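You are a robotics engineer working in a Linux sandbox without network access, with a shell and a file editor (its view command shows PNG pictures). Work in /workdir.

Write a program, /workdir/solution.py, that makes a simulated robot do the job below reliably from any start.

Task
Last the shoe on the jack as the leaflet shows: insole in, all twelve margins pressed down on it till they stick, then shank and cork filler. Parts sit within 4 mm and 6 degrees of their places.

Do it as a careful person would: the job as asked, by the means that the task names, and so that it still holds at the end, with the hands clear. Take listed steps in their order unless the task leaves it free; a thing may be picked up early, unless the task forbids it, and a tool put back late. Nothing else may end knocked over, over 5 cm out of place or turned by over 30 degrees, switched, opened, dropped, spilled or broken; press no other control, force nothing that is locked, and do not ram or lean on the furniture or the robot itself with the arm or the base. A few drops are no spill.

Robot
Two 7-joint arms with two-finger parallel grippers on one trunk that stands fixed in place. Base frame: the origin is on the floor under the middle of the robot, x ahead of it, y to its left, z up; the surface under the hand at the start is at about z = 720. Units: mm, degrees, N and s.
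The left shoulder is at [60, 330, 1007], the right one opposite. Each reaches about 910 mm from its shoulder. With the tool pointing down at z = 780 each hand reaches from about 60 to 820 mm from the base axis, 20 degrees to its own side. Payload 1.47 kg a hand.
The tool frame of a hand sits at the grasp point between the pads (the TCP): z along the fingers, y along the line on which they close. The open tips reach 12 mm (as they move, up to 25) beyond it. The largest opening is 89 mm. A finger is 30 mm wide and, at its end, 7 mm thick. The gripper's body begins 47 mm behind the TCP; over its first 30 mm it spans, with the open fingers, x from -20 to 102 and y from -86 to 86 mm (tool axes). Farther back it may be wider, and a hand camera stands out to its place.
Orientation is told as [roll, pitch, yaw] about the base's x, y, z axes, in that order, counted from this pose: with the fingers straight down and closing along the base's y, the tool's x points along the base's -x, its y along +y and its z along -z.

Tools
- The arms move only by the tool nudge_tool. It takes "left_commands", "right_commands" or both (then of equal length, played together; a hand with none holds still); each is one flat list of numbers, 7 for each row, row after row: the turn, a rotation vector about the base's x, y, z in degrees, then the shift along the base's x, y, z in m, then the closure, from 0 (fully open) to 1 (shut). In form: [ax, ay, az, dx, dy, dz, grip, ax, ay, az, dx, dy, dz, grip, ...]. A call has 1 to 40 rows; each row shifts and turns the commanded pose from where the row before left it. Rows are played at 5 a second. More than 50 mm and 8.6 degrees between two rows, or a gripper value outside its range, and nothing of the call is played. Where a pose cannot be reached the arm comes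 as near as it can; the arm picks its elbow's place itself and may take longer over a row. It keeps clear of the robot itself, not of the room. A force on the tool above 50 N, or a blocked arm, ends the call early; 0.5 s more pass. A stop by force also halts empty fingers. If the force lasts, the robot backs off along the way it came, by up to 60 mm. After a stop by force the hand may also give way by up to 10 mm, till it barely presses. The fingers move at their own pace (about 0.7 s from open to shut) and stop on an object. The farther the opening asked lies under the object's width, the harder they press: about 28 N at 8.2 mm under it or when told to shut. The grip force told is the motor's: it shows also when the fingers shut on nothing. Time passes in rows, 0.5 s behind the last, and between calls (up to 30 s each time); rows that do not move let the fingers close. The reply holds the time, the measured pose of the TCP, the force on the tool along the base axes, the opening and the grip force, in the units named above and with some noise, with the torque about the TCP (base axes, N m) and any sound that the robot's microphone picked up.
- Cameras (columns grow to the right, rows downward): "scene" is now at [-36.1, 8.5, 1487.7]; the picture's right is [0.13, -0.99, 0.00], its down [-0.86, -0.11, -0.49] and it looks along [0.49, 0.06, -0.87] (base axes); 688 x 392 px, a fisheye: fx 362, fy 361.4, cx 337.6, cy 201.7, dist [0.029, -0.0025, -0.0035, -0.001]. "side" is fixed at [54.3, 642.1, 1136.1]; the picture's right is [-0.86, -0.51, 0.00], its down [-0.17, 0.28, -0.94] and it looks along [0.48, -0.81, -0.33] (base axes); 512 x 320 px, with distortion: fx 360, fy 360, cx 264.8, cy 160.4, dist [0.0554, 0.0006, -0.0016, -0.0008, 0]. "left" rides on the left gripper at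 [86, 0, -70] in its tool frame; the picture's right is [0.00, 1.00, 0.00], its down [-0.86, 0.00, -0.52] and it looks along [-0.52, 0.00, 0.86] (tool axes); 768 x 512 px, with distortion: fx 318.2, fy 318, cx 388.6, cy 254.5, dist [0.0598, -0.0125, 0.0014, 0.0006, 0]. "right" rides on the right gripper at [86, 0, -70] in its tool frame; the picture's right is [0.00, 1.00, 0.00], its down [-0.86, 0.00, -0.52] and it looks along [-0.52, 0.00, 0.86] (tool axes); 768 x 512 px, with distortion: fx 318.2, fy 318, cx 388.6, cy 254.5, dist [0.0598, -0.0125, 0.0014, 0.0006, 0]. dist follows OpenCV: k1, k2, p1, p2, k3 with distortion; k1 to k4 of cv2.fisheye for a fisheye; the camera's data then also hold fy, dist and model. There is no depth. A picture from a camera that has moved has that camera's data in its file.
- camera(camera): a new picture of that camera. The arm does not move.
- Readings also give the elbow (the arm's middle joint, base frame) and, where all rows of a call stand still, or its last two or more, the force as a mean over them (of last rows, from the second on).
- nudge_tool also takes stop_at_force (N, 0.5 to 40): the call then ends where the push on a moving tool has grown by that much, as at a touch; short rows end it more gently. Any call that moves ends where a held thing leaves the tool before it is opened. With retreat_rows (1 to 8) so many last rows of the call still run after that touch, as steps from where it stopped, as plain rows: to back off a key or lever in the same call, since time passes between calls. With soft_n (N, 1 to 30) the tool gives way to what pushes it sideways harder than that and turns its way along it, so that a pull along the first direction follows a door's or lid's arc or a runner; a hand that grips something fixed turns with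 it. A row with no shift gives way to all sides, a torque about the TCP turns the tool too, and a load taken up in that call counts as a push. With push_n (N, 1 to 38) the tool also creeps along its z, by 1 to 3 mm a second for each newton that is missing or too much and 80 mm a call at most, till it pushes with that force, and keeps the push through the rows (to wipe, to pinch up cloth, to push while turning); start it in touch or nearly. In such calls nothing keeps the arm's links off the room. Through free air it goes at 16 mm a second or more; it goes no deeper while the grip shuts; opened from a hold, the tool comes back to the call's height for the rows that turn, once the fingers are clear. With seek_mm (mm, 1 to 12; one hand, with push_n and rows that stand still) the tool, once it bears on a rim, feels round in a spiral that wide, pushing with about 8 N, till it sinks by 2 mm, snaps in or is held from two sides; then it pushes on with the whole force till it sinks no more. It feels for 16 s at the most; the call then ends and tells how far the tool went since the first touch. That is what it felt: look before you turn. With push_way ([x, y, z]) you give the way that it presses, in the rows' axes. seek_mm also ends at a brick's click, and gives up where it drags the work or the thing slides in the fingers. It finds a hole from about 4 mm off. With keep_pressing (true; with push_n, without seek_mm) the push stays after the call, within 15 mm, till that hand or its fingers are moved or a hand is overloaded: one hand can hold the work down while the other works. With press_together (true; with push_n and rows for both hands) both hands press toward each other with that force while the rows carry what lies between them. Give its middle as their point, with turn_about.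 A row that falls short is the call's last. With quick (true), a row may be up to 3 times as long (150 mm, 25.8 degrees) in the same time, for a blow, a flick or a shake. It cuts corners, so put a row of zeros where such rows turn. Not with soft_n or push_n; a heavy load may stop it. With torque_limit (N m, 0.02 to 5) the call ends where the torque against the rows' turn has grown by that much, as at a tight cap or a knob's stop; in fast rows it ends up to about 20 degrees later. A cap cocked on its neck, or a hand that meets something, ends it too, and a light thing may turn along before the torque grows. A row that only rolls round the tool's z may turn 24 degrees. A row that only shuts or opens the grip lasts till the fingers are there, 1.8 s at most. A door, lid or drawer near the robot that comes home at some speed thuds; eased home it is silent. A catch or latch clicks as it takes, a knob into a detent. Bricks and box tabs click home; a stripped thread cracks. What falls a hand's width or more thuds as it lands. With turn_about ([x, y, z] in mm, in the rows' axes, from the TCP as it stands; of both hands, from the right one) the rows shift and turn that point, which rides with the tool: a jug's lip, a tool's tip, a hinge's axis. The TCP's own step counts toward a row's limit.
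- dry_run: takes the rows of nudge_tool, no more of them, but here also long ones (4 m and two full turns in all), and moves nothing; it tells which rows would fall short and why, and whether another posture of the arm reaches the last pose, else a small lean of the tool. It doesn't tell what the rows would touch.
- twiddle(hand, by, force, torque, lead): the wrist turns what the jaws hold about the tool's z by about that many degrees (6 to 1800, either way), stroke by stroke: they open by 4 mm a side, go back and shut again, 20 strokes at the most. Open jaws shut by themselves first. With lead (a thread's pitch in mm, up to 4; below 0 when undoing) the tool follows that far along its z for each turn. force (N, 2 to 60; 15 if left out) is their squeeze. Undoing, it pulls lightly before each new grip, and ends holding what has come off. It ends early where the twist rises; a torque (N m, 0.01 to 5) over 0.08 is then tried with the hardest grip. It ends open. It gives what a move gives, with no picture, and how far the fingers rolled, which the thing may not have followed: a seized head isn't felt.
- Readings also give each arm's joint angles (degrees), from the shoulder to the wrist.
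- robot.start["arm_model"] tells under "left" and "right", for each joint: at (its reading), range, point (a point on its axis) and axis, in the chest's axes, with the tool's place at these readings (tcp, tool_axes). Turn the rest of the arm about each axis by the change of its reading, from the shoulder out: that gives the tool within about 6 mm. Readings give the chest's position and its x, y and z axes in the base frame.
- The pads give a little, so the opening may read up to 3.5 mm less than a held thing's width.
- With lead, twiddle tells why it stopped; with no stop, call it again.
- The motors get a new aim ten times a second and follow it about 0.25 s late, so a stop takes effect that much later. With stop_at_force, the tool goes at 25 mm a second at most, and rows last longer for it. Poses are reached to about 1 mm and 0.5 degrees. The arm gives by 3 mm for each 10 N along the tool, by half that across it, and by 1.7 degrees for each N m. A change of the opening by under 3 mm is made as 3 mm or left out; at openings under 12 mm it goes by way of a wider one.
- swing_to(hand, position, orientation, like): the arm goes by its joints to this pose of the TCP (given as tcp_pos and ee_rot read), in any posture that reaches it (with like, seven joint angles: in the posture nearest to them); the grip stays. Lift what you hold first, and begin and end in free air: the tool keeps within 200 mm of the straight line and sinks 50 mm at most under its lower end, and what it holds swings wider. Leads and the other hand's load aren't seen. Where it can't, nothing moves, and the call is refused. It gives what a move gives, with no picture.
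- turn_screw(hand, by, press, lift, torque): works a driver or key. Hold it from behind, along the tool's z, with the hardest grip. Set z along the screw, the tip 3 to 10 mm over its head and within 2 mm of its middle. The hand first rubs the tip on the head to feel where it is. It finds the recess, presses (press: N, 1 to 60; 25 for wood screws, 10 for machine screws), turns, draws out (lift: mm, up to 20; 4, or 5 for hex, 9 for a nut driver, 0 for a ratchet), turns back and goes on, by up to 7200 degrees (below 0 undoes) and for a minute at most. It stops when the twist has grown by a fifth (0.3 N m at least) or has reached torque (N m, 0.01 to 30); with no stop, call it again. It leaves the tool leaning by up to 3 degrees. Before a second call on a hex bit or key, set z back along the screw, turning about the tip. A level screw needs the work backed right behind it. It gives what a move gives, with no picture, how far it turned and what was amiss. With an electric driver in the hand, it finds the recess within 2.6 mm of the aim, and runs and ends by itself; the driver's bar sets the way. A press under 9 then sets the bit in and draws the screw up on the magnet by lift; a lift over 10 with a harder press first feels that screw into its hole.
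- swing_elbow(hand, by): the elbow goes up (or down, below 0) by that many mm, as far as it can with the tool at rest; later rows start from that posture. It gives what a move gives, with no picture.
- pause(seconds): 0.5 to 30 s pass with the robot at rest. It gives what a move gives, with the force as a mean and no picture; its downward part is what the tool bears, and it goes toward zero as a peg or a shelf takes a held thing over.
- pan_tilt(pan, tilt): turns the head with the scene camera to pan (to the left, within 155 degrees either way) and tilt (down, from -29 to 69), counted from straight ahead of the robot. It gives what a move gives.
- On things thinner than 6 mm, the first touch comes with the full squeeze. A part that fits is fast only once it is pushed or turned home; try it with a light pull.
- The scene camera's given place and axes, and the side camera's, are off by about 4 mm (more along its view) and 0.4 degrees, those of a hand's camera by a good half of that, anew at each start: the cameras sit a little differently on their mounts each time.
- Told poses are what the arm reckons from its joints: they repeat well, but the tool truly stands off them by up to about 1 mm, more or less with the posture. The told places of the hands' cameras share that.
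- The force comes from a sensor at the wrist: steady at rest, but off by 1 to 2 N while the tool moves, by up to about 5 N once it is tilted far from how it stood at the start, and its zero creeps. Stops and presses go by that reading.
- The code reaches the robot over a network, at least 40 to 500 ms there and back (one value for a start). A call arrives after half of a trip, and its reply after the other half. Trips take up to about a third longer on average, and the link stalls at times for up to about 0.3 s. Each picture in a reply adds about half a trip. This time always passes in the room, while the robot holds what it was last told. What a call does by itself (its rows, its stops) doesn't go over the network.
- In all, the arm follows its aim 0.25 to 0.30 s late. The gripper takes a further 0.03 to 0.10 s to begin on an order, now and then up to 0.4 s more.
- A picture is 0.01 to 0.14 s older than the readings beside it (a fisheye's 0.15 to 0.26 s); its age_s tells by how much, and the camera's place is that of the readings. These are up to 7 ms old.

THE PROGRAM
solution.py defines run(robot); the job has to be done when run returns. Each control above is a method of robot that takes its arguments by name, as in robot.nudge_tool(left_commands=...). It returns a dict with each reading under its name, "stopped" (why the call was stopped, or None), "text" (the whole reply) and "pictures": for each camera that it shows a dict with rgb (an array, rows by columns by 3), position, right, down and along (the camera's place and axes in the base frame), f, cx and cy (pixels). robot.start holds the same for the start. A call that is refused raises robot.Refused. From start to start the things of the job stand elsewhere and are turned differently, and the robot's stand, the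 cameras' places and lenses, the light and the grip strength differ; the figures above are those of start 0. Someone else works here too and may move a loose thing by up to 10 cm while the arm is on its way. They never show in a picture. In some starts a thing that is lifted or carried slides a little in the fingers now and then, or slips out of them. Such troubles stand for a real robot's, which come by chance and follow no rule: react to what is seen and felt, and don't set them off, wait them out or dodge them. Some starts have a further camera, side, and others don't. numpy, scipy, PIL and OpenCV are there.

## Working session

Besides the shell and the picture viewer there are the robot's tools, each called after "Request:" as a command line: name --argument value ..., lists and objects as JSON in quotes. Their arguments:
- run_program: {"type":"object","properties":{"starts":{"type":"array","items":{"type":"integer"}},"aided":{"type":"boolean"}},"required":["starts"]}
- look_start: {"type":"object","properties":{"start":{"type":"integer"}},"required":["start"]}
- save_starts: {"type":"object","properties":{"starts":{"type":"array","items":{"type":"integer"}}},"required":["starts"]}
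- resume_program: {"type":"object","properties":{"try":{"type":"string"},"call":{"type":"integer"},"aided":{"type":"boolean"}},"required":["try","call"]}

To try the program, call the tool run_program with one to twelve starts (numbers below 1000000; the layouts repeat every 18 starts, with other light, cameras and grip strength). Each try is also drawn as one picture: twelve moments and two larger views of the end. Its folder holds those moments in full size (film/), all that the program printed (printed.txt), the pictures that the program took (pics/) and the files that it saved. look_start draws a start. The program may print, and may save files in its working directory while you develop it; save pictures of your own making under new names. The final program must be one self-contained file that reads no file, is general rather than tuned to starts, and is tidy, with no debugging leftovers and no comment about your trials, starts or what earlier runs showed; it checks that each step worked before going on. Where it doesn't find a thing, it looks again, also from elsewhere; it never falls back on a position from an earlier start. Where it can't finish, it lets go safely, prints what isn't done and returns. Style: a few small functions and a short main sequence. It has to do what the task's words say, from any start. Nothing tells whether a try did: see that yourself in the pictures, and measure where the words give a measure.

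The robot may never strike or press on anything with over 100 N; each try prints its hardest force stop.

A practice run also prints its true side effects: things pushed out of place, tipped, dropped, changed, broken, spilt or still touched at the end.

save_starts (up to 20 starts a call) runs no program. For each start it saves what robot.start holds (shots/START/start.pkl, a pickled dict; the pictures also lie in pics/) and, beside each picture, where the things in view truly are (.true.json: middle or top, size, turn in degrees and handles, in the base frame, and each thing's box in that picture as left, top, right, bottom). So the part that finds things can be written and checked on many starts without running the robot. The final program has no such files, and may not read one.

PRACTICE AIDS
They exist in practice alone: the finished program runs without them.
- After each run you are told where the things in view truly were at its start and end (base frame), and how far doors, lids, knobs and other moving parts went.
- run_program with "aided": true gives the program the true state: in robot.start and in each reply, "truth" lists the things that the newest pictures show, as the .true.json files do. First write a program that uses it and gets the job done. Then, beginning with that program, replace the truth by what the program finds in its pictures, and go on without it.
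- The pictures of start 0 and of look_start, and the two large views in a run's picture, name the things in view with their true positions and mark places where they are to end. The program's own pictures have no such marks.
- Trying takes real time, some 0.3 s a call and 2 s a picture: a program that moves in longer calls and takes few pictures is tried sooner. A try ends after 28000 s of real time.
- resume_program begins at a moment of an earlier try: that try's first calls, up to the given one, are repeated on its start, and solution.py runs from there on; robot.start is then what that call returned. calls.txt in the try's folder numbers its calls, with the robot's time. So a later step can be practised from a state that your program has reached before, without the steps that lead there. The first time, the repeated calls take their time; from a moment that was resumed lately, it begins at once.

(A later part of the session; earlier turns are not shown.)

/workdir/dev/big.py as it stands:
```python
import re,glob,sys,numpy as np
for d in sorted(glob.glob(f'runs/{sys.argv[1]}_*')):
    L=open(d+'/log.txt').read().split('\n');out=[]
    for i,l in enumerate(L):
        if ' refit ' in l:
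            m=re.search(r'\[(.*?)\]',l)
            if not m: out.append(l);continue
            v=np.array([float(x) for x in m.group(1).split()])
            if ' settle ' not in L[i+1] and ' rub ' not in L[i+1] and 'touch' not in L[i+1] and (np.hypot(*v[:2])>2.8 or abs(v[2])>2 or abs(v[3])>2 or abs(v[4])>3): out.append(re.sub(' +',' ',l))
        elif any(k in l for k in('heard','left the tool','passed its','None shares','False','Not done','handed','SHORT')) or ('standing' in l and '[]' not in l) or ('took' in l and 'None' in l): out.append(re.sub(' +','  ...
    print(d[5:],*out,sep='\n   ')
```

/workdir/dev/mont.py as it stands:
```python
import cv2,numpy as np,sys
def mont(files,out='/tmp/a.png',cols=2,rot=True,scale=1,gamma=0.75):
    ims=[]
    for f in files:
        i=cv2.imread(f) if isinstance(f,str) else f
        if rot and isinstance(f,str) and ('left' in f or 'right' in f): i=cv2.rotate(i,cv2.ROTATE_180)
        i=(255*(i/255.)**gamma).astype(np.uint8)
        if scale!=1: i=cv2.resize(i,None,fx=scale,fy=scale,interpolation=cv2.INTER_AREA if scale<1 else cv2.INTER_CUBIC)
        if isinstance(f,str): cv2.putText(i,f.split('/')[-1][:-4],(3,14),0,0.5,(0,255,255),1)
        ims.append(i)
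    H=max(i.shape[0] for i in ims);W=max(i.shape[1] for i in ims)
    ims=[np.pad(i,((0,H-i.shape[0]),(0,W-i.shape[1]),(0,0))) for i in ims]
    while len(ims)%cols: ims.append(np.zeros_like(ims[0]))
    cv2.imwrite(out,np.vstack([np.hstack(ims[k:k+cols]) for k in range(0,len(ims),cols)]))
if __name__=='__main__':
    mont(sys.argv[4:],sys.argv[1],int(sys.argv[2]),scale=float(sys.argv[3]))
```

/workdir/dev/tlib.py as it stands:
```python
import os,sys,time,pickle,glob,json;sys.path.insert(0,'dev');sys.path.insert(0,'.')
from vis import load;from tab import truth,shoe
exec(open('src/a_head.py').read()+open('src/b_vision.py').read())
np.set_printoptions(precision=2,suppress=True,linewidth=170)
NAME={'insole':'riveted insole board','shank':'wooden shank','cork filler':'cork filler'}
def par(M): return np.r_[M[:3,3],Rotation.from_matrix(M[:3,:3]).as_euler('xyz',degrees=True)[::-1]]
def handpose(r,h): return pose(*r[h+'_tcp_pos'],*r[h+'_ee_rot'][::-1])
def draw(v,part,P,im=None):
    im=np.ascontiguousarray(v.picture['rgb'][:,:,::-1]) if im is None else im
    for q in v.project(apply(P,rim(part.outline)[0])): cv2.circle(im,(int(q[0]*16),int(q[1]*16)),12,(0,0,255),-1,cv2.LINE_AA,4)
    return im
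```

Request:
run_program --starts '[30013,30018,30019,30006,30008,30011,30014,30016]'

```text
start 30013: the program ran to its end; ended at 369 s after 244 calls; force stops 0; side effects: none; picture: runs/040_start30013/film.png
truly, at the start (base frame, mm): riveted insole board middle [731.0, 107.0, 754.0], turned -30.0 degrees; wooden shank middle [475.0, -101.0, 752.0], turned -16.0 degrees; cork filler middle [616.0, -143.0, 752.0], turned -16.0 degrees; jack shoe outer waist margin middle [585.0, -41.0, 847.0], turned to 102.0 degrees (shut 0.0, open 102.0); jack shoe outer ball margin middle [629.0, -98.0, 848.0], turned to 102.0 degrees (shut 0.0, open 102.0); jack shoe heel back margin middle [524.0, 77.0, 847.0], turned to 102.0 degrees (shut 0.0, open 102.0); jack shoe outer quarter margin middle [543.0, 7.0, 846.0], turned to 102.0 degrees (shut 0.0, open 102.0); jack shoe outer heel corner margin middle [515.0, 43.0, 847.0], turned to 102.0 degrees (shut 0.0, open 102.0); jack shoe inner heel corner margin middle [558.0, 86.0, 847.0], turned to 102.0 degrees (shut 0.0, open 102.0); jack shoe outer toe margin middle [684.0, -130.0, 847.0], turned to 102.0 degrees (shut 0.0, open 102.0); jack shoe inner quarter margin middle [593.0, 57.0, 847.0], turned to 102.0 degrees (shut 0.0, open 102.0); jack shoe inner waist margin middle [637.0, 10.0, 848.0], turned to 102.0 degrees (shut 0.0, open 102.0); filler rest middle [552.0, -124.0, 735.0], turned -16.0 degrees; jack shoe toe tip margin middle [732.0, -128.0, 846.0], turned to 102.0 degrees (shut 0.0, open 102.0); jack shoe inner ball margin middle [696.0, -29.0, 849.0], turned to 102.0 degrees (shut 0.0, open 102.0); jack shoe inner toe margin middle [735.0, -79.0, 847.0], turned to 102.0 degrees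 (shut 0.0, open 102.0)
truly, at the end (base frame, mm): riveted insole board middle [627.0, -27.0, 838.0], turned -45.0 degrees; wooden shank middle [599.0, -2.0, 839.0], turned -45.0 degrees; cork filler middle [678.0, -78.0, 839.0], turned -45.0 degrees; jack shoe heel back margin middle [534.0, 67.0, 839.0], turned to 0.5 degrees (shut 0.0, open 102.0); jack shoe inner heel corner margin middle [554.0, 72.0, 839.0], turned to 0.5 degrees (shut 0.0, open 102.0); jack shoe outer heel corner margin middle [528.0, 46.0, 839.0], turned to 0.5 degrees (shut 0.0, open 102.0); filler rest middle [538.0, -139.0, 735.0], turned -16.0 degrees
truly, parts that move: jack shoe outer waist margin turns from 0 (shut) to 102 (open) degrees: 102 at the start, -0 to 102 on the way, 0.5 at the end; jack shoe outer ball margin turns from 0 (shut) to 102 (open) degrees: 102 at the start, -0 to 102 on the way, 0.5 at the end; jack shoe heel back margin turns from 0 (shut) to 102 (open) degrees: 102 at the start, -0 to 102 on the way, 0.5 at the end; jack shoe outer quarter margin turns from 0 (shut) to 102 (open) degrees: 102 at the start, -0 to 102 on the way, 0.5 at the end; jack shoe outer heel corner margin turns from 0 (shut) to 102 (open) degrees: 102 at the start, -0 to 103.5 on the way, 0.5 at the end; jack shoe inner heel corner margin turns from 0 (shut) to 102 (open) degrees: 102 at the start, -0 to 102 on the way, 0.5 at the end; jack shoe outer toe margin turns from 0 (shut) to 102 (open) degrees: 102 at the start, -0 to 102 on the way, 0.5 at the end; jack shoe inner quarter margin turns from 0 (shut) to 102 (open) degrees: 102 at the start, -0 to 102 on the way, 0.5 at the end
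[]

start 30018: the program ran to its end; ended at 351 s after 232 calls; force stops 0; side effects: none; picture: runs/040_start30018/film.png
truly, at the start (base frame, mm): riveted insole board middle [586.0, 17.0, 754.0], turned -38.0 degrees; wooden shank middle [361.0, -118.0, 752.0], turned -22.0 degrees; cork filler middle [497.0, -174.0, 752.0], turned -22.0 degrees; jack shoe heel back margin middle [453.0, 6.0, 847.0], turned to 102.0 degrees (shut 0.0, open 102.0); jack shoe outer heel corner margin middle [445.0, -28.0, 847.0], turned to 102.0 degrees (shut 0.0, open 102.0); jack shoe inner heel corner margin middle [488.0, 15.0, 847.0], turned to 102.0 degrees (shut 0.0, open 102.0); jack shoe inner quarter margin middle [522.0, -14.0, 847.0], turned to 102.0 degrees (shut 0.0, open 102.0); jack shoe outer quarter margin middle [472.0, -63.0, 846.0], turned to 102.0 degrees (shut 0.0, open 102.0); jack shoe inner waist margin middle [566.0, -61.0, 848.0], turned to 102.0 degrees (shut 0.0, open 102.0); jack shoe outer waist margin middle [515.0, -111.0, 847.0], turned to 102.0 degrees (shut 0.0, open 102.0); jack shoe outer ball margin middle [559.0, -168.0, 848.0], turned to 102.0 degrees (shut 0.0, open 102.0); jack shoe outer toe margin middle [613.0, -201.0, 847.0], turned to 102.0 degrees (shut 0.0, open 102.0); jack shoe inner ball margin middle [625.0, -99.0, 849.0], turned to 102.0 degrees (shut 0.0, open 102.0); jack shoe toe tip margin middle [662.0, -198.0, 846.0], turned to 102.0 degrees (shut 0.0, open 102.0); filler rest middle [435.0, -149.0, 735.0], turned -22.0 degrees; jack shoe inner toe margin middle [664.0, -149.0, 847.0], turned to 102.0 degrees (shut 0.0, open 102.0)
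truly, at the end (base frame, mm): riveted insole board middle [556.0, -97.0, 838.0], turned -45.0 degrees; wooden shank middle [528.0, -72.0, 839.0], turned -45.0 degrees; cork filler middle [608.0, -149.0, 839.0], turned -45.0 degrees; jack shoe outer ball margin middle [569.0, -158.0, 839.0], turned to 0.5 degrees (shut 0.0, open 102.0); jack shoe outer waist margin middle [525.0, -103.0, 839.0], turned to 0.5 degrees (shut 0.0, open 102.0); filler rest middle [428.0, -157.0, 735.0], turned -24.0 degrees; jack shoe outer toe margin middle [617.0, -189.0, 839.0], turned to 0.5 degrees (shut 0.0, open 102.0); jack shoe outer quarter margin middle [481.0, -55.0, 839.0], turned to 0.5 degrees (shut 0.0, open 102.0); jack shoe outer heel corner margin middle [458.0, -24.0, 839.0], turned to 0.6 degrees (shut 0.0, open 102.0); jack shoe inner waist margin middle [557.0, -72.0, 839.0], turned to 0.5 degrees (shut 0.0, open 102.0); jack shoe toe tip margin middle [653.0, -189.0, 839.0], turned to 0.5 degrees (shut 0.0, open 102.0); jack shoe heel back margin middle [463.0, -4.0, 839.0], turned to 0.6 degrees (shut 0.0, open 102.0); jack shoe inner ball margin middle [617.0, -112.0, 839.0], turned to 0.5 degrees (shut 0.0, open 102.0); jack shoe inner quarter margin middle [512.0, -22.0, 839.0], turned to 0.5 degrees (shut 0.0, open 102.0); jack shoe inner toe margin middle [652.0, -155.0, 839.0], turned to 0.5 degrees (shut 0.0, open 102.0); jack shoe inner heel corner margin middle [483.0, 2.0, 839.0], turned to 0.5 degrees (shut 0.0, open 102.0)
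truly, parts that move: jack shoe heel back margin turns from 0 (shut) to 102 (open) degrees: 102 at the start, -0 to 102 on the way, 0.6 at the end; jack shoe outer heel corner margin turns from 0 (shut) to 102 (open) degrees: 102 at the start, -0 to 104.1 on the way, 0.6 at the end; jack shoe inner heel corner margin turns from 0 (shut) to 102 (open) degrees: 102 at the start, -0 to 102.9 on the way, 0.5 at the end; jack shoe inner quarter margin turns from 0 (shut) to 102 (open) degrees: 102 at the start, -0 to 102 on the way, 0.5 at the end; jack shoe outer quarter margin turns from 0 (shut) to 102 (open) degrees: 102 at the start, -0 to 102 on the way, 0.5 at the end; jack shoe inner waist margin turns from 0 (shut) to 102 (open) degrees: 102 at the start, -0 to 102 on the way, 0.5 at the end; jack shoe outer waist margin turns from 0 (shut) to 102 (open) degrees: 102 at the start, -0 to 102 on the way, 0.5 at the end; jack shoe outer ball margin turns from 0 (shut) to 102 (open) degrees: 102 at the start, -0 to 102 on the way, 0.5 at the end
[]

start 30019: the program ran to its end; ended at 442 s after 247 calls; force stops 0; side effects: none; picture: runs/040_start30019/film.png
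truly, at the start (base frame, mm): riveted insole board middle [372.0, 64.0, 754.0], turned -3.0 degrees; wooden shank middle [262.0, -201.0, 752.0], turned -6.0 degrees; cork filler middle [408.0, -217.0, 752.0], turned -6.0 degrees; jack shoe inner toe margin middle [525.0, 14.0, 847.0], turned to 102.0 degrees (shut 0.0, open 102.0); jack shoe toe tip margin middle [558.0, -22.0, 846.0], turned to 102.0 degrees (shut 0.0, open 102.0); jack shoe inner ball margin middle [462.0, 22.0, 849.0], turned to 102.0 degrees (shut 0.0, open 102.0); jack shoe outer toe margin middle [525.0, -58.0, 847.0], turned to 102.0 degrees (shut 0.0, open 102.0); jack shoe outer ball margin middle [464.0, -74.0, 848.0], turned to 102.0 degrees (shut 0.0, open 102.0); jack shoe inner waist margin middle [393.0, 8.0, 848.0], turned to 102.0 degrees (shut 0.0, open 102.0); jack shoe outer waist margin middle [393.0, -65.0, 847.0], turned to 102.0 degrees (shut 0.0, open 102.0); jack shoe inner quarter margin middle [329.0, 9.0, 847.0], turned to 102.0 degrees (shut 0.0, open 102.0); lasting leaflet middle [738.0, 17.0, 853.0], turned -89.0 degrees; jack shoe outer quarter margin middle [328.0, -61.0, 846.0], turned to 102.0 degrees (shut 0.0, open 102.0); jack shoe outer heel corner margin middle [284.0, -55.0, 847.0], turned to 102.0 degrees (shut 0.0, open 102.0); jack shoe inner heel corner margin middle [284.0, 6.0, 847.0], turned to 102.0 degrees (shut 0.0, open 102.0); jack shoe heel back margin middle [266.0, -25.0, 847.0], turned to 102.0 degrees (shut 0.0, open 102.0)
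truly, at the end (base frame, mm): riveted insole board middle [414.0, -26.0, 838.0], turned 0.0 degrees; wooden shank middle [377.0, -28.0, 839.0], turned 0.0 degrees; cork filler middle [486.0, -27.0, 839.0], turned -1.0 degrees; filler rest middle [342.0, -209.0, 735.0], turned -6.0 degrees; jack shoe outer quarter margin middle [329.0, -48.0, 839.0], turned to 0.5 degrees (shut 0.0, open 102.0); jack shoe outer waist margin middle [394.0, -52.0, 839.0], turned to 0.5 degrees (shut 0.0, open 102.0); jack shoe outer heel corner margin middle [291.0, -43.0, 839.0], turned to 0.5 degrees (shut 0.0, open 102.0); jack shoe outer ball margin middle [464.0, -59.0, 839.0], turned to 0.5 degrees (shut 0.0, open 102.0); jack shoe heel back margin middle [280.0, -25.0, 839.0], turned to 0.5 degrees (shut 0.0, open 102.0); lasted black shoe middle [515.0, 590.0, 786.0], turned -90.0 degrees; jack shoe inner heel corner margin middle [291.0, -7.0, 839.0], turned to 0.5 degrees (shut 0.0, open 102.0); jack shoe inner quarter margin middle [328.0, -4.0, 839.0], turned to 0.5 degrees (shut 0.0, open 102.0); jack shoe inner waist margin middle [394.0, -7.0, 839.0], turned to 0.5 degrees (shut 0.0, open 102.0); jack shoe outer toe margin middle [520.0, -47.0, 839.0], turned to 0.5 degrees (shut 0.0, open 102.0); jack shoe inner ball margin middle [465.0, 7.0, 839.0], turned to 0.5 degrees (shut 0.0, open 102.0); soling cradle middle [515.0, 590.0, 754.0], turned -90.0 degrees
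truly, parts that move: jack shoe inner toe margin turns from 0 (shut) to 102 (open) degrees: 102 at the start, -0 to 102 on the way, 0.5 at the end; jack shoe toe tip margin turns from 0 (shut) to 102 (open) degrees: 102 at the start, -0 to 102.1 on the way, 0.6 at the end; jack shoe inner ball margin turns from 0 (shut) to 102 (open) degrees: 102 at the start, -0 to 102 on the way, 0.5 at the end; jack shoe outer toe margin turns from 0 (shut) to 102 (open) degrees: 102 at the start, -0 to 102 on the way, 0.5 at the end; jack shoe outer ball margin turns from 0 (shut) to 102 (open) degrees: 102 at the start, -0 to 102 on the way, 0.5 at the end; jack shoe inner waist margin turns from 0 (shut) to 102 (open) degrees: 102 at the start, -0 to 102 on the way, 0.5 at the end; jack shoe outer waist margin turns from 0 (shut) to 102 (open) degrees: 102 at the start, -0 to 102 on the way, 0.5 at the end; jack shoe inner quarter margin turns from 0 (shut) to 102 (open) degrees: 102 at the start, -0 to 102 on the way, 0.5 at the end
[]

start 30006: the program ran to its end; ended at 369 s after 231 calls; force stops 0; side effects: none; picture: runs/040_start30006/film.png
truly, at the start (base frame, mm): riveted insole board middle [416.0, 131.0, 754.0], turned -17.0 degrees; wooden shank middle [392.0, -185.0, 752.0], turned 19.0 degrees; cork filler middle [531.0, -137.0, 752.0], turned 19.0 degrees; jack shoe inner waist margin middle [443.0, 8.0, 848.0], turned to 102.0 degrees (shut 0.0, open 102.0); jack shoe inner ball margin middle [512.0, 22.0, 849.0], turned to 102.0 degrees (shut 0.0, open 102.0); jack shoe inner quarter margin middle [379.0, 9.0, 847.0], turned to 102.0 degrees (shut 0.0, open 102.0); jack shoe inner heel corner margin middle [334.0, 6.0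, 847.0], turned to 102.0 degrees (shut 0.0, open 102.0); jack shoe inner toe margin middle [575.0, 14.0, 847.0], turned to 102.0 degrees (shut 0.0, open 102.0); jack shoe outer waist margin middle [443.0, -65.0, 847.0], turned to 102.0 degrees (shut 0.0, open 102.0); jack shoe heel back margin middle [316.0, -25.0, 847.0], turned to 102.0 degrees (shut 0.0, open 102.0); jack shoe outer quarter margin middle [378.0, -61.0, 846.0], turned to 102.0 degrees (shut 0.0, open 102.0); jack shoe outer heel corner margin middle [334.0, -55.0, 847.0], turned to 102.0 degrees (shut 0.0, open 102.0); jack shoe outer ball margin middle [514.0, -74.0, 848.0], turned to 102.0 degrees (shut 0.0, open 102.0); jack shoe toe tip margin middle [608.0, -22.0, 846.0], turned to 102.0 degrees (shut 0.0, open 102.0); jack shoe outer toe margin middle [575.0, -58.0, 847.0], turned to 102.0 degrees (shut 0.0, open 102.0); insole rest middle [416.0, 131.0, 735.0], turned -17.0 degrees
truly, at the end (base frame, mm): riveted insole board middle [463.0, -25.0, 838.0], turned 0.0 degrees; wooden shank middle [426.0, -27.0, 839.0], turned 0.0 degrees; cork filler middle [533.0, -25.0, 839.0], turned 0.0 degrees; jack shoe outer quarter margin middle [379.0, -48.0, 839.0], turned to 0.5 degrees (shut 0.0, open 102.0); jack shoe outer heel corner margin middle [341.0, -43.0, 839.0], turned to 0.6 degrees (shut 0.0, open 102.0); jack shoe outer waist margin middle [444.0, -52.0, 839.0], turned to 0.5 degrees (shut 0.0, open 102.0); jack shoe heel back margin middle [330.0, -25.0, 839.0], turned to 0.5 degrees (shut 0.0, open 102.0); filler rest middle [460.0, -167.0, 735.0], turned 19.0 degrees; insole rest middle [416.0, 131.0, 735.0], turned -17.0 degrees; jack shoe inner heel corner margin middle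 [341.0, -7.0, 839.0], turned to 0.5 degrees (shut 0.0, open 102.0); jack shoe outer ball margin middle [514.0, -59.0, 839.0], turned to 0.5 degrees (shut 0.0, open 102.0); jack shoe inner quarter margin middle [378.0, -4.0, 839.0], turned to 0.5 degrees (shut 0.0, open 102.0); jack shoe inner waist margin middle [444.0, -7.0, 839.0], turned to 0.5 degrees (shut 0.0, open 102.0); lasted black shoe middle [565.0, 590.0, 786.0], turned -90.0 degrees; jack shoe outer toe margin middle [570.0, -47.0, 839.0], turned to 0.5 degrees (shut 0.0, open 102.0); jack shoe inner ball margin middle [515.0, 7.0, 839.0], turned to 0.5 degrees (shut 0.0, open 102.0)
truly, parts that move: jack shoe inner waist margin turns from 0 (shut) to 102 (open) degrees: 102 at the start, -0 to 108 on the way, 0.5 at the end; jack shoe inner ball margin turns from 0 (shut) to 102 (open) degrees: 102 at the start, -0 to 102 on the way, 0.5 at the end; jack shoe inner quarter margin turns from 0 (shut) to 102 (open) degrees: 102 at the start, -0 to 102 on the way, 0.5 at the end; jack shoe inner heel corner margin turns from 0 (shut) to 102 (open) degrees: 102 at the start, -0 to 102 on the way, 0.5 at the end; jack shoe inner toe margin turns from 0 (shut) to 102 (open) degrees: 102 at the start, -0 to 102 on the way, 0.5 at the end; jack shoe outer waist margin turns from 0 (shut) to 102 (open) degrees: 102 at the start, -0 to 106.8 on the way, 0.5 at the end; jack shoe heel back margin turns from 0 (shut) to 102 (open) degrees: 102 at the start, -0 to 102 on the way, 0.5 at the end; jack shoe outer quarter margin turns from 0 (shut) to 102 (open) degrees: 102 at the start, -0 to 102 on the way, 0.5 at the end
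[]

start 30008: the program ran to its end; ended at 436 s after 231 calls; force stops 0; side effects: none; picture: runs/040_start30008/film.png
truly, at the start (base frame, mm): riveted insole board middle [376.0, 118.0, 754.0], turned 16.0 degrees; wooden shank middle [309.0, -188.0, 752.0], turned 0.0 degrees; cork filler middle [456.0, -189.0, 752.0], turned 0.0 degrees; jack shoe inner waist margin middle [393.0, -42.0, 848.0], turned to 102.0 degrees (shut 0.0, open 102.0); jack shoe outer waist margin middle [393.0, -115.0, 847.0], turned to 102.0 degrees (shut 0.0, open 102.0); jack shoe inner ball margin middle [462.0, -28.0, 849.0], turned to 102.0 degrees (shut 0.0, open 102.0); jack shoe inner quarter margin middle [329.0, -41.0, 847.0], turned to 102.0 degrees (shut 0.0, open 102.0); jack shoe outer ball margin middle [464.0, -124.0, 848.0], turned to 102.0 degrees (shut 0.0, open 102.0); jack shoe outer quarter margin middle [329.0, -111.0, 846.0], turned to 102.0 degrees (shut 0.0, open 102.0); jack shoe inner heel corner margin middle [284.0, -44.0, 847.0], turned to 102.0 degrees (shut 0.0, open 102.0); jack shoe outer heel corner margin middle [284.0, -105.0, 847.0], turned to 102.0 degrees (shut 0.0, open 102.0); jack shoe inner toe margin middle [525.0, -36.0, 847.0], turned to 102.0 degrees (shut 0.0, open 102.0); jack shoe outer toe margin middle [525.0, -108.0, 847.0], turned to 102.0 degrees (shut 0.0, open 102.0); jack shoe heel back margin middle [266.0, -75.0, 847.0], turned to 102.0 degrees (shut 0.0, open 102.0); jack shoe toe tip margin middle [558.0, -72.0, 846.0], turned to 102.0 degrees (shut 0.0, open 102.0); insole rest middle [375.0, 119.0, 735.0], turned 16.0 degrees
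truly, at the end (base frame, mm): riveted insole board middle [412.0, -75.0, 838.0], turned 0.0 degrees; wooden shank middle [375.0, -77.0, 839.0], turned 0.0 degrees; cork filler middle [485.0, -74.0, 839.0], turned 0.0 degrees; jack shoe outer quarter margin middle [329.0, -98.0, 839.0], turned to 0.5 degrees (shut 0.0, open 102.0); jack shoe outer waist margin middle [394.0, -102.0, 839.0], turned to 0.5 degrees (shut 0.0, open 102.0); jack shoe outer heel corner margin middle [291.0, -93.0, 839.0], turned to 0.5 degrees (shut 0.0, open 102.0); jack shoe outer ball margin middle [464.0, -109.0, 839.0], turned to 0.5 degrees (shut 0.0, open 102.0); jack shoe heel back margin middle [280.0, -75.0, 839.0], turned to 0.5 degrees (shut 0.0, open 102.0); filler rest middle [391.0, -200.0, 735.0], turned 0.0 degrees; jack shoe inner heel corner margin middle [291.0, -57.0, 839.0], turned to 0.5 degrees (shut 0.0, open 102.0); jack shoe inner quarter margin middle [328.0, -54.0, 839.0], turned to 0.5 degrees (shut 0.0, open 102.0); jack shoe inner waist margin middle [394.0, -57.0, 839.0], turned to 0.5 degrees (shut 0.0, open 102.0); lasted black shoe middle [515.0, 540.0, 786.0], turned -90.0 degrees; jack shoe outer toe margin middle [520.0, -97.0, 839.0], turned to 0.6 degrees (shut 0.0, open 102.0); jack shoe inner ball margin middle [465.0, -43.0, 839.0], turned to 0.5 degrees (shut 0.0, open 102.0); insole rest middle [375.0, 119.0, 735.0], turned 16.0 degrees
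truly, parts that move: jack shoe inner waist margin turns from 0 (shut) to 102 (open) degrees: 102 at the start, -0 to 114.7 on the way, 0.5 at the end; jack shoe outer waist margin turns from 0 (shut) to 102 (open) degrees: 102 at the start, -0 to 115.5 on the way, 0.5 at the end; jack shoe inner ball margin turns from 0 (shut) to 102 (open) degrees: 102 at the start, -0 to 102 on the way, 0.5 at the end; jack shoe inner quarter margin turns from 0 (shut) to 102 (open) degrees: 102 at the start, -0 to 102 on the way, 0.5 at the end; jack shoe outer ball margin turns from 0 (shut) to 102 (open) degrees: 102 at the start, -0 to 102 on the way, 0.5 at the end; jack shoe outer quarter margin turns from 0 (shut) to 102 (open) degrees: 102 at the start, -0 to 102 on the way, 0.5 at the end; jack shoe inner heel corner margin turns from 0 (shut) to 102 (open) degrees: 102 at the start, -0 to 102 on the way, 0.5 at the end; jack shoe outer heel corner margin turns from 0 (shut) to 102 (open) degrees: 102 at the start, -0 to 102 on the way, 0.5 at the end
[]

start 30011: the program ran to its end; ended at 358 s after 232 calls; force stops 0; side effects: none; picture: runs/040_start30011/film.png
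truly, at the start (base frame, mm): riveted insole board middle [466.0, 224.0, 754.0], turned -22.0 degrees; wooden shank middle [323.0, 6.0, 752.0], turned -28.0 degrees; cork filler middle [452.0, -63.0, 752.0], turned -28.0 degrees; jack shoe outer quarter margin middle [378.0, 39.0, 846.0], turned to 102.0 degrees (shut 0.0, open 102.0); jack shoe outer waist margin middle [443.0, 35.0, 847.0], turned to 102.0 degrees (shut 0.0, open 102.0); jack shoe outer heel corner margin middle [334.0, 45.0, 847.0], turned to 102.0 degrees (shut 0.0, open 102.0); jack shoe inner waist margin middle [443.0, 107.0, 848.0], turned to 102.0 degrees (shut 0.0, open 102.0); jack shoe inner ball margin middle [512.0, 122.0, 849.0], turned to 102.0 degrees (shut 0.0, open 102.0); jack shoe inner quarter margin middle [379.0, 109.0, 847.0], turned to 102.0 degrees (shut 0.0, open 102.0); jack shoe outer ball margin middle [514.0, 26.0, 848.0], turned to 102.0 degrees (shut 0.0, open 102.0); jack shoe heel back margin middle [316.0, 75.0, 847.0], turned to 102.0 degrees (shut 0.0, open 102.0); jack shoe inner heel corner margin middle [334.0, 106.0, 847.0], turned to 102.0 degrees (shut 0.0, open 102.0); jack shoe inner toe margin middle [575.0, 114.0, 847.0], turned to 102.0 degrees (shut 0.0, open 102.0); insole rest middle [466.0, 224.0, 735.0], turned -22.0 degrees; jack shoe outer toe margin middle [575.0, 41.0, 847.0], turned to 102.0 degrees (shut 0.0, open 102.0); filler rest middle [393.0, -32.0, 735.0], turned -28.0 degrees
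truly, at the end (base frame, mm): riveted insole board middle [463.0, 75.0, 838.0], turned 0.0 degrees; wooden shank middle [426.0, 73.0, 839.0], turned 0.0 degrees; cork filler middle [535.0, 76.0, 839.0], turned 0.0 degrees; jack shoe inner heel corner margin middle [341.0, 93.0, 839.0], turned to 0.5 degrees (shut 0.0, open 102.0); jack shoe inner quarter margin middle [378.0, 96.0, 839.0], turned to 0.5 degrees (shut 0.0, open 102.0); jack shoe heel back margin middle [330.0, 75.0, 839.0], turned to 0.5 degrees (shut 0.0, open 102.0); jack shoe inner waist margin middle [444.0, 93.0, 839.0], turned to 0.5 degrees (shut 0.0, open 102.0); jack shoe outer heel corner margin middle [341.0, 57.0, 839.0], turned to 0.5 degrees (shut 0.0, open 102.0); jack shoe outer quarter margin middle [379.0, 51.0, 839.0], turned to 0.5 degrees (shut 0.0, open 102.0); insole rest middle [466.0, 224.0, 735.0], turned -22.0 degrees; jack shoe inner ball margin middle [515.0, 107.0, 839.0], turned to 0.5 degrees (shut 0.0, open 102.0); jack shoe outer waist margin middle [444.0, 48.0, 839.0], turned to 0.5 degrees (shut 0.0, open 102.0); jack shoe inner toe margin middle [570.0, 102.0, 839.0], turned to 0.5 degrees (shut 0.0, open 102.0); jack shoe outer ball margin middle [514.0, 40.0, 839.0], turned to 0.5 degrees (shut 0.0, open 102.0); jack shoe toe tip margin middle [596.0, 78.0, 839.0], turned to 0.5 degrees (shut 0.0, open 102.0); jack shoe outer toe margin middle [570.0, 53.0, 839.0], turned to 0.5 degrees (shut 0.0, open 102.0)
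truly, parts that move: jack shoe outer quarter margin turns from 0 (shut) to 102 (open) degrees: 102 at the start, -0 to 102 on the way, 0.5 at the end; jack shoe outer waist margin turns from 0 (shut) to 102 (open) degrees: 102 at the start, -0 to 115.8 on the way, 0.5 at the end; jack shoe outer heel corner margin turns from 0 (shut) to 102 (open) degrees: 102 at the start, -0 to 102 on the way, 0.5 at the end; jack shoe inner waist margin turns from 0 (shut) to 102 (open) degrees: 102 at the start, -0 to 113.7 on the way, 0.5 at the end; jack shoe inner ball margin turns from 0 (shut) to 102 (open) degrees: 102 at the start, -0 to 102 on the way, 0.5 at the end; jack shoe inner quarter margin turns from 0 (shut) to 102 (open) degrees: 102 at the start, -0 to 102 on the way, 0.5 at the end; jack shoe outer ball margin turns from 0 (shut) to 102 (open) degrees: 102 at the start, -0 to 102 on the way, 0.5 at the end; jack shoe heel back margin turns from 0 (shut) to 102 (open) degrees: 102 at the start, -0 to 102 on the way, 0.5 at the end
[]

start 30014: the program ran to its end; ended at 416 s after 217 calls; force stops 0; side effects: none; picture: runs/040_start30014/film.png
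truly, at the start (base frame, mm): riveted insole board middle [458.0, 168.0, 754.0], turned -10.0 degrees; wooden shank middle [414.0, -150.0, 752.0], turned -25.0 degrees; cork filler middle [547.0, -213.0, 752.0], turned -25.0 degrees; jack shoe inner heel corner margin middle [384.0, 6.0, 847.0], turned to 102.0 degrees (shut 0.0, open 102.0); jack shoe inner quarter margin middle [429.0, 9.0, 847.0], turned to 102.0 degrees (shut 0.0, open 102.0); jack shoe heel back margin middle [366.0, -25.0, 847.0], turned to 102.0 degrees (shut 0.0, open 102.0); jack shoe inner waist margin middle [493.0, 8.0, 848.0], turned to 102.0 degrees (shut 0.0, open 102.0); jack shoe outer heel corner margin middle [384.0, -55.0, 847.0], turned to 102.0 degrees (shut 0.0, open 102.0); jack shoe outer quarter margin middle [428.0, -61.0, 846.0], turned to 102.0 degrees (shut 0.0, open 102.0); jack shoe inner ball margin middle [562.0, 22.0, 849.0], turned to 102.0 degrees (shut 0.0, open 102.0); jack shoe outer waist margin middle [493.0, -65.0, 847.0], turned to 102.0 degrees (shut 0.0, open 102.0); jack shoe outer ball margin middle [564.0, -74.0, 848.0], turned to 102.0 degrees (shut 0.0, open 102.0); insole rest middle [458.0, 169.0, 735.0], turned -10.0 degrees; jack shoe inner toe margin middle [625.0, 14.0, 847.0], turned to 102.0 degrees (shut 0.0, open 102.0); filler rest middle [486.0, -184.0, 735.0], turned -25.0 degrees; jack shoe outer toe margin middle [625.0, -58.0, 847.0], turned to 102.0 degrees (shut 0.0, open 102.0)
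truly, at the end (base frame, mm): riveted insole board middle [512.0, -26.0, 838.0], turned 0.0 degrees; wooden shank middle [474.0, -28.0, 839.0], turned 0.0 degrees; cork filler middle [584.0, -25.0, 839.0], turned 1.0 degrees; jack shoe outer heel corner margin middle [391.0, -43.0, 839.0], turned to 0.6 degrees (shut 0.0, open 102.0); jack shoe outer quarter margin middle [429.0, -48.0, 839.0], turned to 0.5 degrees (shut 0.0, open 102.0); jack shoe heel back margin middle [380.0, -25.0, 839.0], turned to 0.5 degrees (shut 0.0, open 102.0); insole rest middle [458.0, 169.0, 735.0], turned -10.0 degrees; filler rest middle [486.0, -184.0, 735.0], turned -25.0 degrees; jack shoe outer waist margin middle [494.0, -52.0, 839.0], turned to 0.5 degrees (shut 0.0, open 102.0); jack shoe inner heel corner margin middle [391.0, -7.0, 839.0], turned to 0.5 degrees (shut 0.0, open 102.0); jack shoe inner quarter margin middle [428.0, -4.0, 839.0], turned to 0.5 degrees (shut 0.0, open 102.0); jack shoe outer ball margin middle [564.0, -59.0, 839.0], turned to 0.5 degrees (shut 0.0, open 102.0); jack shoe inner waist margin middle [494.0, -7.0, 839.0], turned to 0.5 degrees (shut 0.0, open 102.0)
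truly, parts that move: jack shoe inner heel corner margin turns from 0 (shut) to 102 (open) degrees: 102 at the start, -0 to 102 on the way, 0.5 at the end; jack shoe inner quarter margin turns from 0 (shut) to 102 (open) degrees: 102 at the start, -0 to 102 on the way, 0.5 at the end; jack shoe heel back margin turns from 0 (shut) to 102 (open) degrees: 102 at the start, -0 to 102 on the way, 0.5 at the end; jack shoe inner waist margin turns from 0 (shut) to 102 (open) degrees: 102 at the start, -0 to 106.1 on the way, 0.5 at the end; jack shoe outer heel corner margin turns from 0 (shut) to 102 (open) degrees: 102 at the start, -0 to 102 on the way, 0.6 at the end; jack shoe outer quarter margin turns from 0 (shut) to 102 (open) degrees: 102 at the start, -0 to 102 on the way, 0.5 at the end; jack shoe inner ball margin turns from 0 (shut) to 102 (open) degrees: 102 at the start, -0 to 102 on the way, 0.5 at the end; jack shoe outer waist margin turns from 0 (shut) to 102 (open) degrees: 102 at the start, -0 to 105.4 on the way, 0.5 at the end
[]

start 30016: the program ran to its end; ended at 367 s after 217 calls; force stops 0; side effects: none; picture: runs/040_start30016/film.png
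truly, at the start (base frame, mm): riveted insole board middle [437.0, 177.0, 754.0], turned 14.0 degrees; wooden shank middle [395.0, -124.0, 752.0], turned -19.0 degrees; cork filler middle [533.0, -173.0, 752.0], turned -19.0 degrees; jack shoe inner quarter margin middle [379.0, 59.0, 847.0], turned to 102.0 degrees (shut 0.0, open 102.0); jack shoe inner heel corner margin middle [334.0, 56.0, 847.0], turned to 102.0 degrees (shut 0.0, open 102.0); jack shoe inner waist margin middle [443.0, 58.0, 848.0], turned to 102.0 degrees (shut 0.0, open 102.0); jack shoe heel back margin middle [316.0, 25.0, 847.0], turned to 102.0 degrees (shut 0.0, open 102.0); jack shoe outer quarter margin middle [378.0, -11.0, 846.0], turned to 102.0 degrees (shut 0.0, open 102.0); jack shoe outer heel corner margin middle [334.0, -5.0, 847.0], turned to 102.0 degrees (shut 0.0, open 102.0); jack shoe outer waist margin middle [443.0, -15.0, 847.0], turned to 102.0 degrees (shut 0.0, open 102.0); jack shoe inner ball margin middle [512.0, 72.0, 849.0], turned to 102.0 degrees (shut 0.0, open 102.0); jack shoe outer ball margin middle [514.0, -24.0, 848.0], turned to 102.0 degrees (shut 0.0, open 102.0); jack shoe inner toe margin middle [575.0, 64.0, 847.0], turned to 102.0 degrees (shut 0.0, open 102.0); jack shoe outer toe margin middle [575.0, -8.0, 847.0], turned to 102.0 degrees (shut 0.0, open 102.0); jack shoe toe tip margin middle [608.0, 28.0, 846.0], turned to 102.0 degrees (shut 0.0, open 102.0); filler rest middle [470.0, -150.0, 735.0], turned -19.0 degrees
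truly, at the end (base frame, mm): riveted insole board middle [462.0, 25.0, 838.0], turned -1.0 degrees; wooden shank middle [425.0, 23.0, 839.0], turned -1.0 degrees; cork filler middle [534.0, 24.0, 839.0], turned 0.0 degrees; jack shoe inner heel corner margin middle [341.0, 43.0, 839.0], turned to 0.5 degrees (shut 0.0, open 102.0); jack shoe inner quarter margin middle [378.0, 46.0, 839.0], turned to 0.5 degrees (shut 0.0, open 102.0); insole rest middle [437.0, 177.0, 735.0], turned 14.0 degrees; jack shoe heel back margin middle [330.0, 25.0, 839.0], turned to 0.5 degrees (shut 0.0, open 102.0); jack shoe inner waist margin middle [444.0, 43.0, 839.0], turned to 0.5 degrees (shut 0.0, open 102.0); filler rest middle [470.0, -151.0, 735.0], turned -19.0 degrees; jack shoe outer heel corner margin middle [341.0, 7.0, 839.0], turned to 0.5 degrees (shut 0.0, open 102.0); jack shoe inner ball margin middle [515.0, 57.0, 839.0], turned to 0.5 degrees (shut 0.0, open 102.0); jack shoe outer quarter margin middle [379.0, 2.0, 839.0], turned to 0.5 degrees (shut 0.0, open 102.0); jack shoe outer waist margin middle [444.0, -2.0, 839.0], turned to 0.5 degrees (shut 0.0, open 102.0); jack shoe inner toe margin middle [570.0, 52.0, 839.0], turned to 0.5 degrees (shut 0.0, open 102.0); jack shoe outer ball margin middle [514.0, -9.0, 839.0], turned to 0.5 degrees (shut 0.0, open 102.0)
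truly, parts that move: jack shoe inner quarter margin turns from 0 (shut) to 102 (open) degrees: 102 at the start, -0 to 102 on the way, 0.5 at the end; jack shoe inner heel corner margin turns from 0 (shut) to 102 (open) degrees: 102 at the start, -0 to 102 on the way, 0.5 at the end; jack shoe inner waist margin turns from 0 (shut) to 102 (open) degrees: 102 at the start, -0 to 114.7 on the way, 0.5 at the end; jack shoe heel back margin turns from 0 (shut) to 102 (open) degrees: 102 at the start, -0 to 102 on the way, 0.5 at the end; jack shoe outer quarter margin turns from 0 (shut) to 102 (open) degrees: 102 at the start, -0 to 102 on the way, 0.5 at the end; jack shoe outer heel corner margin turns from 0 (shut) to 102 (open) degrees: 102 at the start, -0 to 102 on the way, 0.5 at the end; jack shoe outer waist margin turns from 0 (shut) to 102 (open) degrees: 102 at the start, -0 to 116.5 on the way, 0.5 at the end; jack shoe inner ball margin turns from 0 (shut) to 102 (open) degrees: 102 at the start, -0 to 102 on the way, 0.5 at the end
[]
```

```bash
cd /workdir; python3 dev/big.py 040; grep -E "refit|rub|settle|put|took|rivets|fit last" runs/040_start30019/log.txt | sed -e 's/  */ /g' | cut -c1-110
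```

```text
040_start30006
   215 refit cork filler [-6.8 -1.4 -0.8 -0.5 1.3 3.3]
040_start30008
040_start30011
040_start30013
040_start30014
   196 refit cork filler [ 32.3 -1.5 -13.9 3.4 5.6 9.4]
   198 refit cork filler [-14.9 0.5 4.5 -0.7 -2.5 3.8]
   201 refit cork filler [-17.9 5.2 5.8 -1.8 -4. -11.8]
040_start30016
040_start30018
   206 refit cork filler [ 0.3 -0.4 -2.3 -0.5 -0.8 3. ]
040_start30019
   37 took insole w 68.0 None
   46 took insole w 68.0 None
14 fit last [412.7 -25. 834. -0.5 -0. 0. ] share 0.72 
25 fit last [413.2 -25.6 834. 0. 0. 0. ] share 0.71 
37 took insole w 68.0 None
46 took insole w 68.0 None
60 rub [337.7 63.9 777.8 -2.7 -0.5 -10. ] 3 [-10. 10. 0. 0. 0. 0.]
70 refit insole [-0.1 -0.7 -0.6 -0.1 -0. 0.3]
75 refit insole [ 0.1 -0.6 -1.2 0.6 1.3 -0.5]
77 refit insole [ 0. 0.1 -0.4 0.1 0. -0.3]
77 took insole w 60.5 [109.1 2.7 -13.4 1.8 1.6 0.3]
80 refit insole [-0.4 0.3 0.6 0. -0.1 -0.5]
83 put insole True place [413.9 -25.6 837.4 0. 0. 0. ]
86 refit insole [ 0.6 -0.5 -2.2 -0.1 0.2 1.8]
86 settle insole True
172 rivets [ 0.3 0.2 3.4 0.4 -0. 0. ]
185 refit shank [-0.8 0.6 0.9 0.1 -0.1 1.2]
190 refit shank [0.2 0.4 0.4 0.3 0.2 1.1]
192 refit shank [-0.3 -0.2 0.8 -0.1 0. 0.9]
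192 took shank w 16.0 [ -0.6 0. -13.2 -0.1 0.3 -2.4]
195 refit shank [ 0.9 0.1 -0.9 -0.1 0.1 0.7]
197 refit shank [-0.8 0.1 0.4 0. 0.2 -0.3]
200 put shank True place [376. -27.5 841.4 -0.1 -0. 0. ]
205 rub [376. -27.5 866.4 0.3 0. 0. ] 4 None
208 refit shank [ 0.9 0.5 -0.5 0.1 0.1 -0.4]
208 settle shank True
221 refit cork filler [-0.4 1.1 0.1 -0.2 0.2 2.1]
226 refit cork filler [ 0.2 0. -0.6 0. -0.2 0.3]
228 refit cork filler [-0.8 0.3 0.2 -0. -1.3 0.2]
228 took cork filler w 47.2 [ 5.6 -0.4 -12.2 -2.3 -1.3 0.5]
231 refit cork filler [-1.2 0. -0.4 0.2 -0.1 -0.6]
233 refit cork filler [ 0.9 -0.2 0.6 -0.2 -0.2 1.1]
236 put cork filler True place [485.5 -25.4 841.4 -0.5 -0. 0. ]
241 rub [485.5 -25.4 866.4 1.8 0. 0. ] 4 None
244 refit cork filler [ 0. -0.3 -1. -0.4 -1.2 1.5]
244 settle cork filler True
```

```bash
cd /workdir && awk '$1>=26 && $1<=70' runs/040_start30019/log.txt | sed -e 's/  */ /g' | cut -c1-170; echo; awk '$1>=186 && $1<=206' runs/040_start30014/log.txt | sed -e 's/  */ /g' | cut -c1-130; cat dev/ov.py | head -30
```

```text
34 recognise insole up [373.1 63.8 751.5 -2.7 -0.4 0.3] shares 0.96 0.42 2 
35 plan left -110 0 shift None at [-40. 89.4 -2.7] clear 8.3 
 37 t 54.9 left [263.6, 68.4, 799.9] [-0.2, -0.1, -4.3] F [0.1, 0.1, -0.3] w 68.0 row 27 (left hand): touch 
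37 took insole w 68.0 None
43 recognise insole up [373.1 63.6 752.3 -2.7 -0.3 0.4] shares 0.95 0.42 2 
44 plan left -110 0 shift None at [-40. 89.3 -2.7] clear 8.3 
 46 t 71.2 left [263.4, 67.9, 800.1] [-0.2, 0.0, -4.2] F [0.0, 0.4, -0.1] w 68.0 row 27 (left hand): touch 
46 took insole w 68.0 None
52 recognise insole up [373.1 63.7 752.4 -2.7 -0.3 0.5] shares 0.96 0.42 2 
53 plan left -110 0 shift [-10. 10.] at [-40. 89.4 -2.7] clear 8.4 stuck
 57 t 92.2 left [337.5, 65.0, 777.7] [-9.9, -0.6, -2.5] F [0.4, -0.3, 0.7] w 0.0 row 13 (left hand): touch 
 58 t 95.1 left [337.4, 64.5, 777.4] [-10.3, -0.4, -2.5] F [-0.1, 1.0, 3.3] w 0.0 
 59 t 97.4 left [327.9, 73.9, 777.3] [-10.4, -0.5, -2.5] F [0.9, -0.6, 3.6] w 0.0 
60 rub [337.7 63.9 777.8 -2.7 -0.5 -10. ] 3 [-10. 10. 0. 0. 0. 0.]
66 recognise insole up [369.6 66.6 753. -2.8 -0.1 0.8] shares 0.91 0.39 2 
67 plan left -110 0 shift None at [-43.6 92.3 -2.8] clear 12.7 
70 fit insole [369.5 65.9 752.3 -2.8 -0.2 1.1] share 0.80 
70 refit insole [-0.1 -0.7 -0.6 -0.1 -0. 0.3]

187 recognise cork filler up [ 546.2 -212.5 752.8 -24.7 0.6 -1.1] shares 1.00 0.75 2 
188 plan right -7 0 shift None at [ 34.6 -187.9 -24.6] clear 69.3 
191 fit cork filler [ 547. -213.4 753. -25. 0.7 0.6] share 0.98 
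191 refit cork filler [ 1. -0.5 0.2 -0.3 0.1 1.7]
196 fit cork filler [ 546.6 -213.7 770.9 -25.1 0.2 0.2] share 0.65 
196 refit cork filler [ 32.3 -1.5 -13.9 3.4 5.6 9.4]
198 fit cork filler [ 567.9 -226.5 901. -22.6 5.4 15.1] share 0.68 
198 refit cork filler [-14.9 0.5 4.5 -0.7 -2.5 3.8]
198 took cork filler w 47.2 [ 23.9 -4.7 -20.7 -0.3 4. 13.6]
201 fit cork filler [580.8 -23.9 892.6 -0.6 -1. 0.2] share 0.66 
201 refit cork filler [-17.9 5.2 5.8 -1.8 -4. -11.8]
203 fit cork filler [584.6 -24.9 857.8 0.6 -0.1 -0.8] share 0.84 
203 refit cork filler [ 0.2 -0.1 0.4 0.5 -0.2 -1.1]
 204 t 390.6 right [577.7, -23.6, 863.8] [-1.4, -0.3, 3.2] F [0.2, 0.1, 0.7] w 47.2 row 9 (right hand): touch 
206 put cork filler True place [584.3 -24.9 841.4 0.1 0. 0. ]
exec(open('dev/tlib.py').read())
from mont import mont
def fits(run):
    F=pickle.load(open(f'runs/{run}/fits.pkl','rb'));pics=[f for f in sorted(glob.glob(f'runs/{run}/pics/*.png')) if '/000_' not in f]
    for f in F: f['file']=pics[f['k']]
    return F
def viewof(f):
    v=View(load(f['file']),table_colour=f['table']);v.frame=f['frame'];return v
PARTS={p.name:p for p in(LAST,INSOLE,SHANK,CORK)}
if __name__=='__main__':
    F=fits(sys.argv[1]);ims=[]
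    for n in sys.argv[3:]:
        f=[f for f in F if f['pic']<=int(n)][-1];v=viewof(f);im=draw(v,upturned(PARTS[f['part']]) if f['up'] and f['part']=='insole' else PARTS[f['part']],f['P'])
        for d in PARTS[f['part']].dots:
            q=v.project(apply(f['P'],d[:3]));cv2.drawMarker(im,(int(q[0]+.5),int(q[1]+.5)),(255,0,0),0,7)
        im=cv2.rotate(im,cv2.ROTATE_180);cv2.putText(im,f['file'][-13:],(3,14),0,.5,(0,255,255));ims.append(im)
    mont(ims,cols=2,scale=float(sys.argv[2]))
```

```bash
cd /workdir && for d in runs/03[349]_* runs/040_*; do n=${d##*start}; echo "$((n%18)) $(grep -m1 ' plan ' $d/log.txt | sed -e 's/  */ /g' | cut -d' ' -f3-)"; done | sort -n | awk '{l=$1; if(l!=p) print; p=l}'; python3 dev/ov.py 040_start30014 0.75 191 196 198 201
```

```text
1 left -26 0 shift None at [ 14.2 148.4 15.8] clear 31.3 
2 left -26 0 shift None at [-37.1 193.9 15.7] clear 78.3 
3 left -26 0 shift None at [-24.1 198.7 -12. ] clear 94.1 
4 left -26 0 shift [-0. 15.] at [-65.6 115.9 27.6] clear -1.6 
5 left -26 0 shift None at [ 2. 149.9 -22. ] clear 56.1 
6 left -26 0 shift None at [ 4.6 164.2 -26.7] clear 74.0 
7 left -110 0 shift None at [-21.2 167.9 14.7] clear 30.8 
8 left -26 0 shift None at [-54.2 193.9 -10.2] clear 86.4 
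9 left -26 0 shift None at [ 27. 130.5 -24.3] clear 38.1 
10 left -26 0 shift None at [-25.8 151.5 13.6] clear 38.7 
11 left -26 0 shift None at [-64.3 177.6 -26.3] clear 83.9 
12 left -110 0 shift None at [-61.5 101.4 7. ] clear 13.4 
13 left -110 0 shift None at [-40. 89.4 -2.7] clear 8.3 
14 left -26 0 shift None at [ -6.8 118.8 -6.8] clear 16.1 
15 left -26 0 shift None at [-44.7 207.2 6.5] clear 92.4 
16 left -26 0 shift None at [ 4. 185.2 16.5] clear 68.7 
17 left -26 0 shift None at [-16.9 178.6 -6.3] clear 73.4 
```

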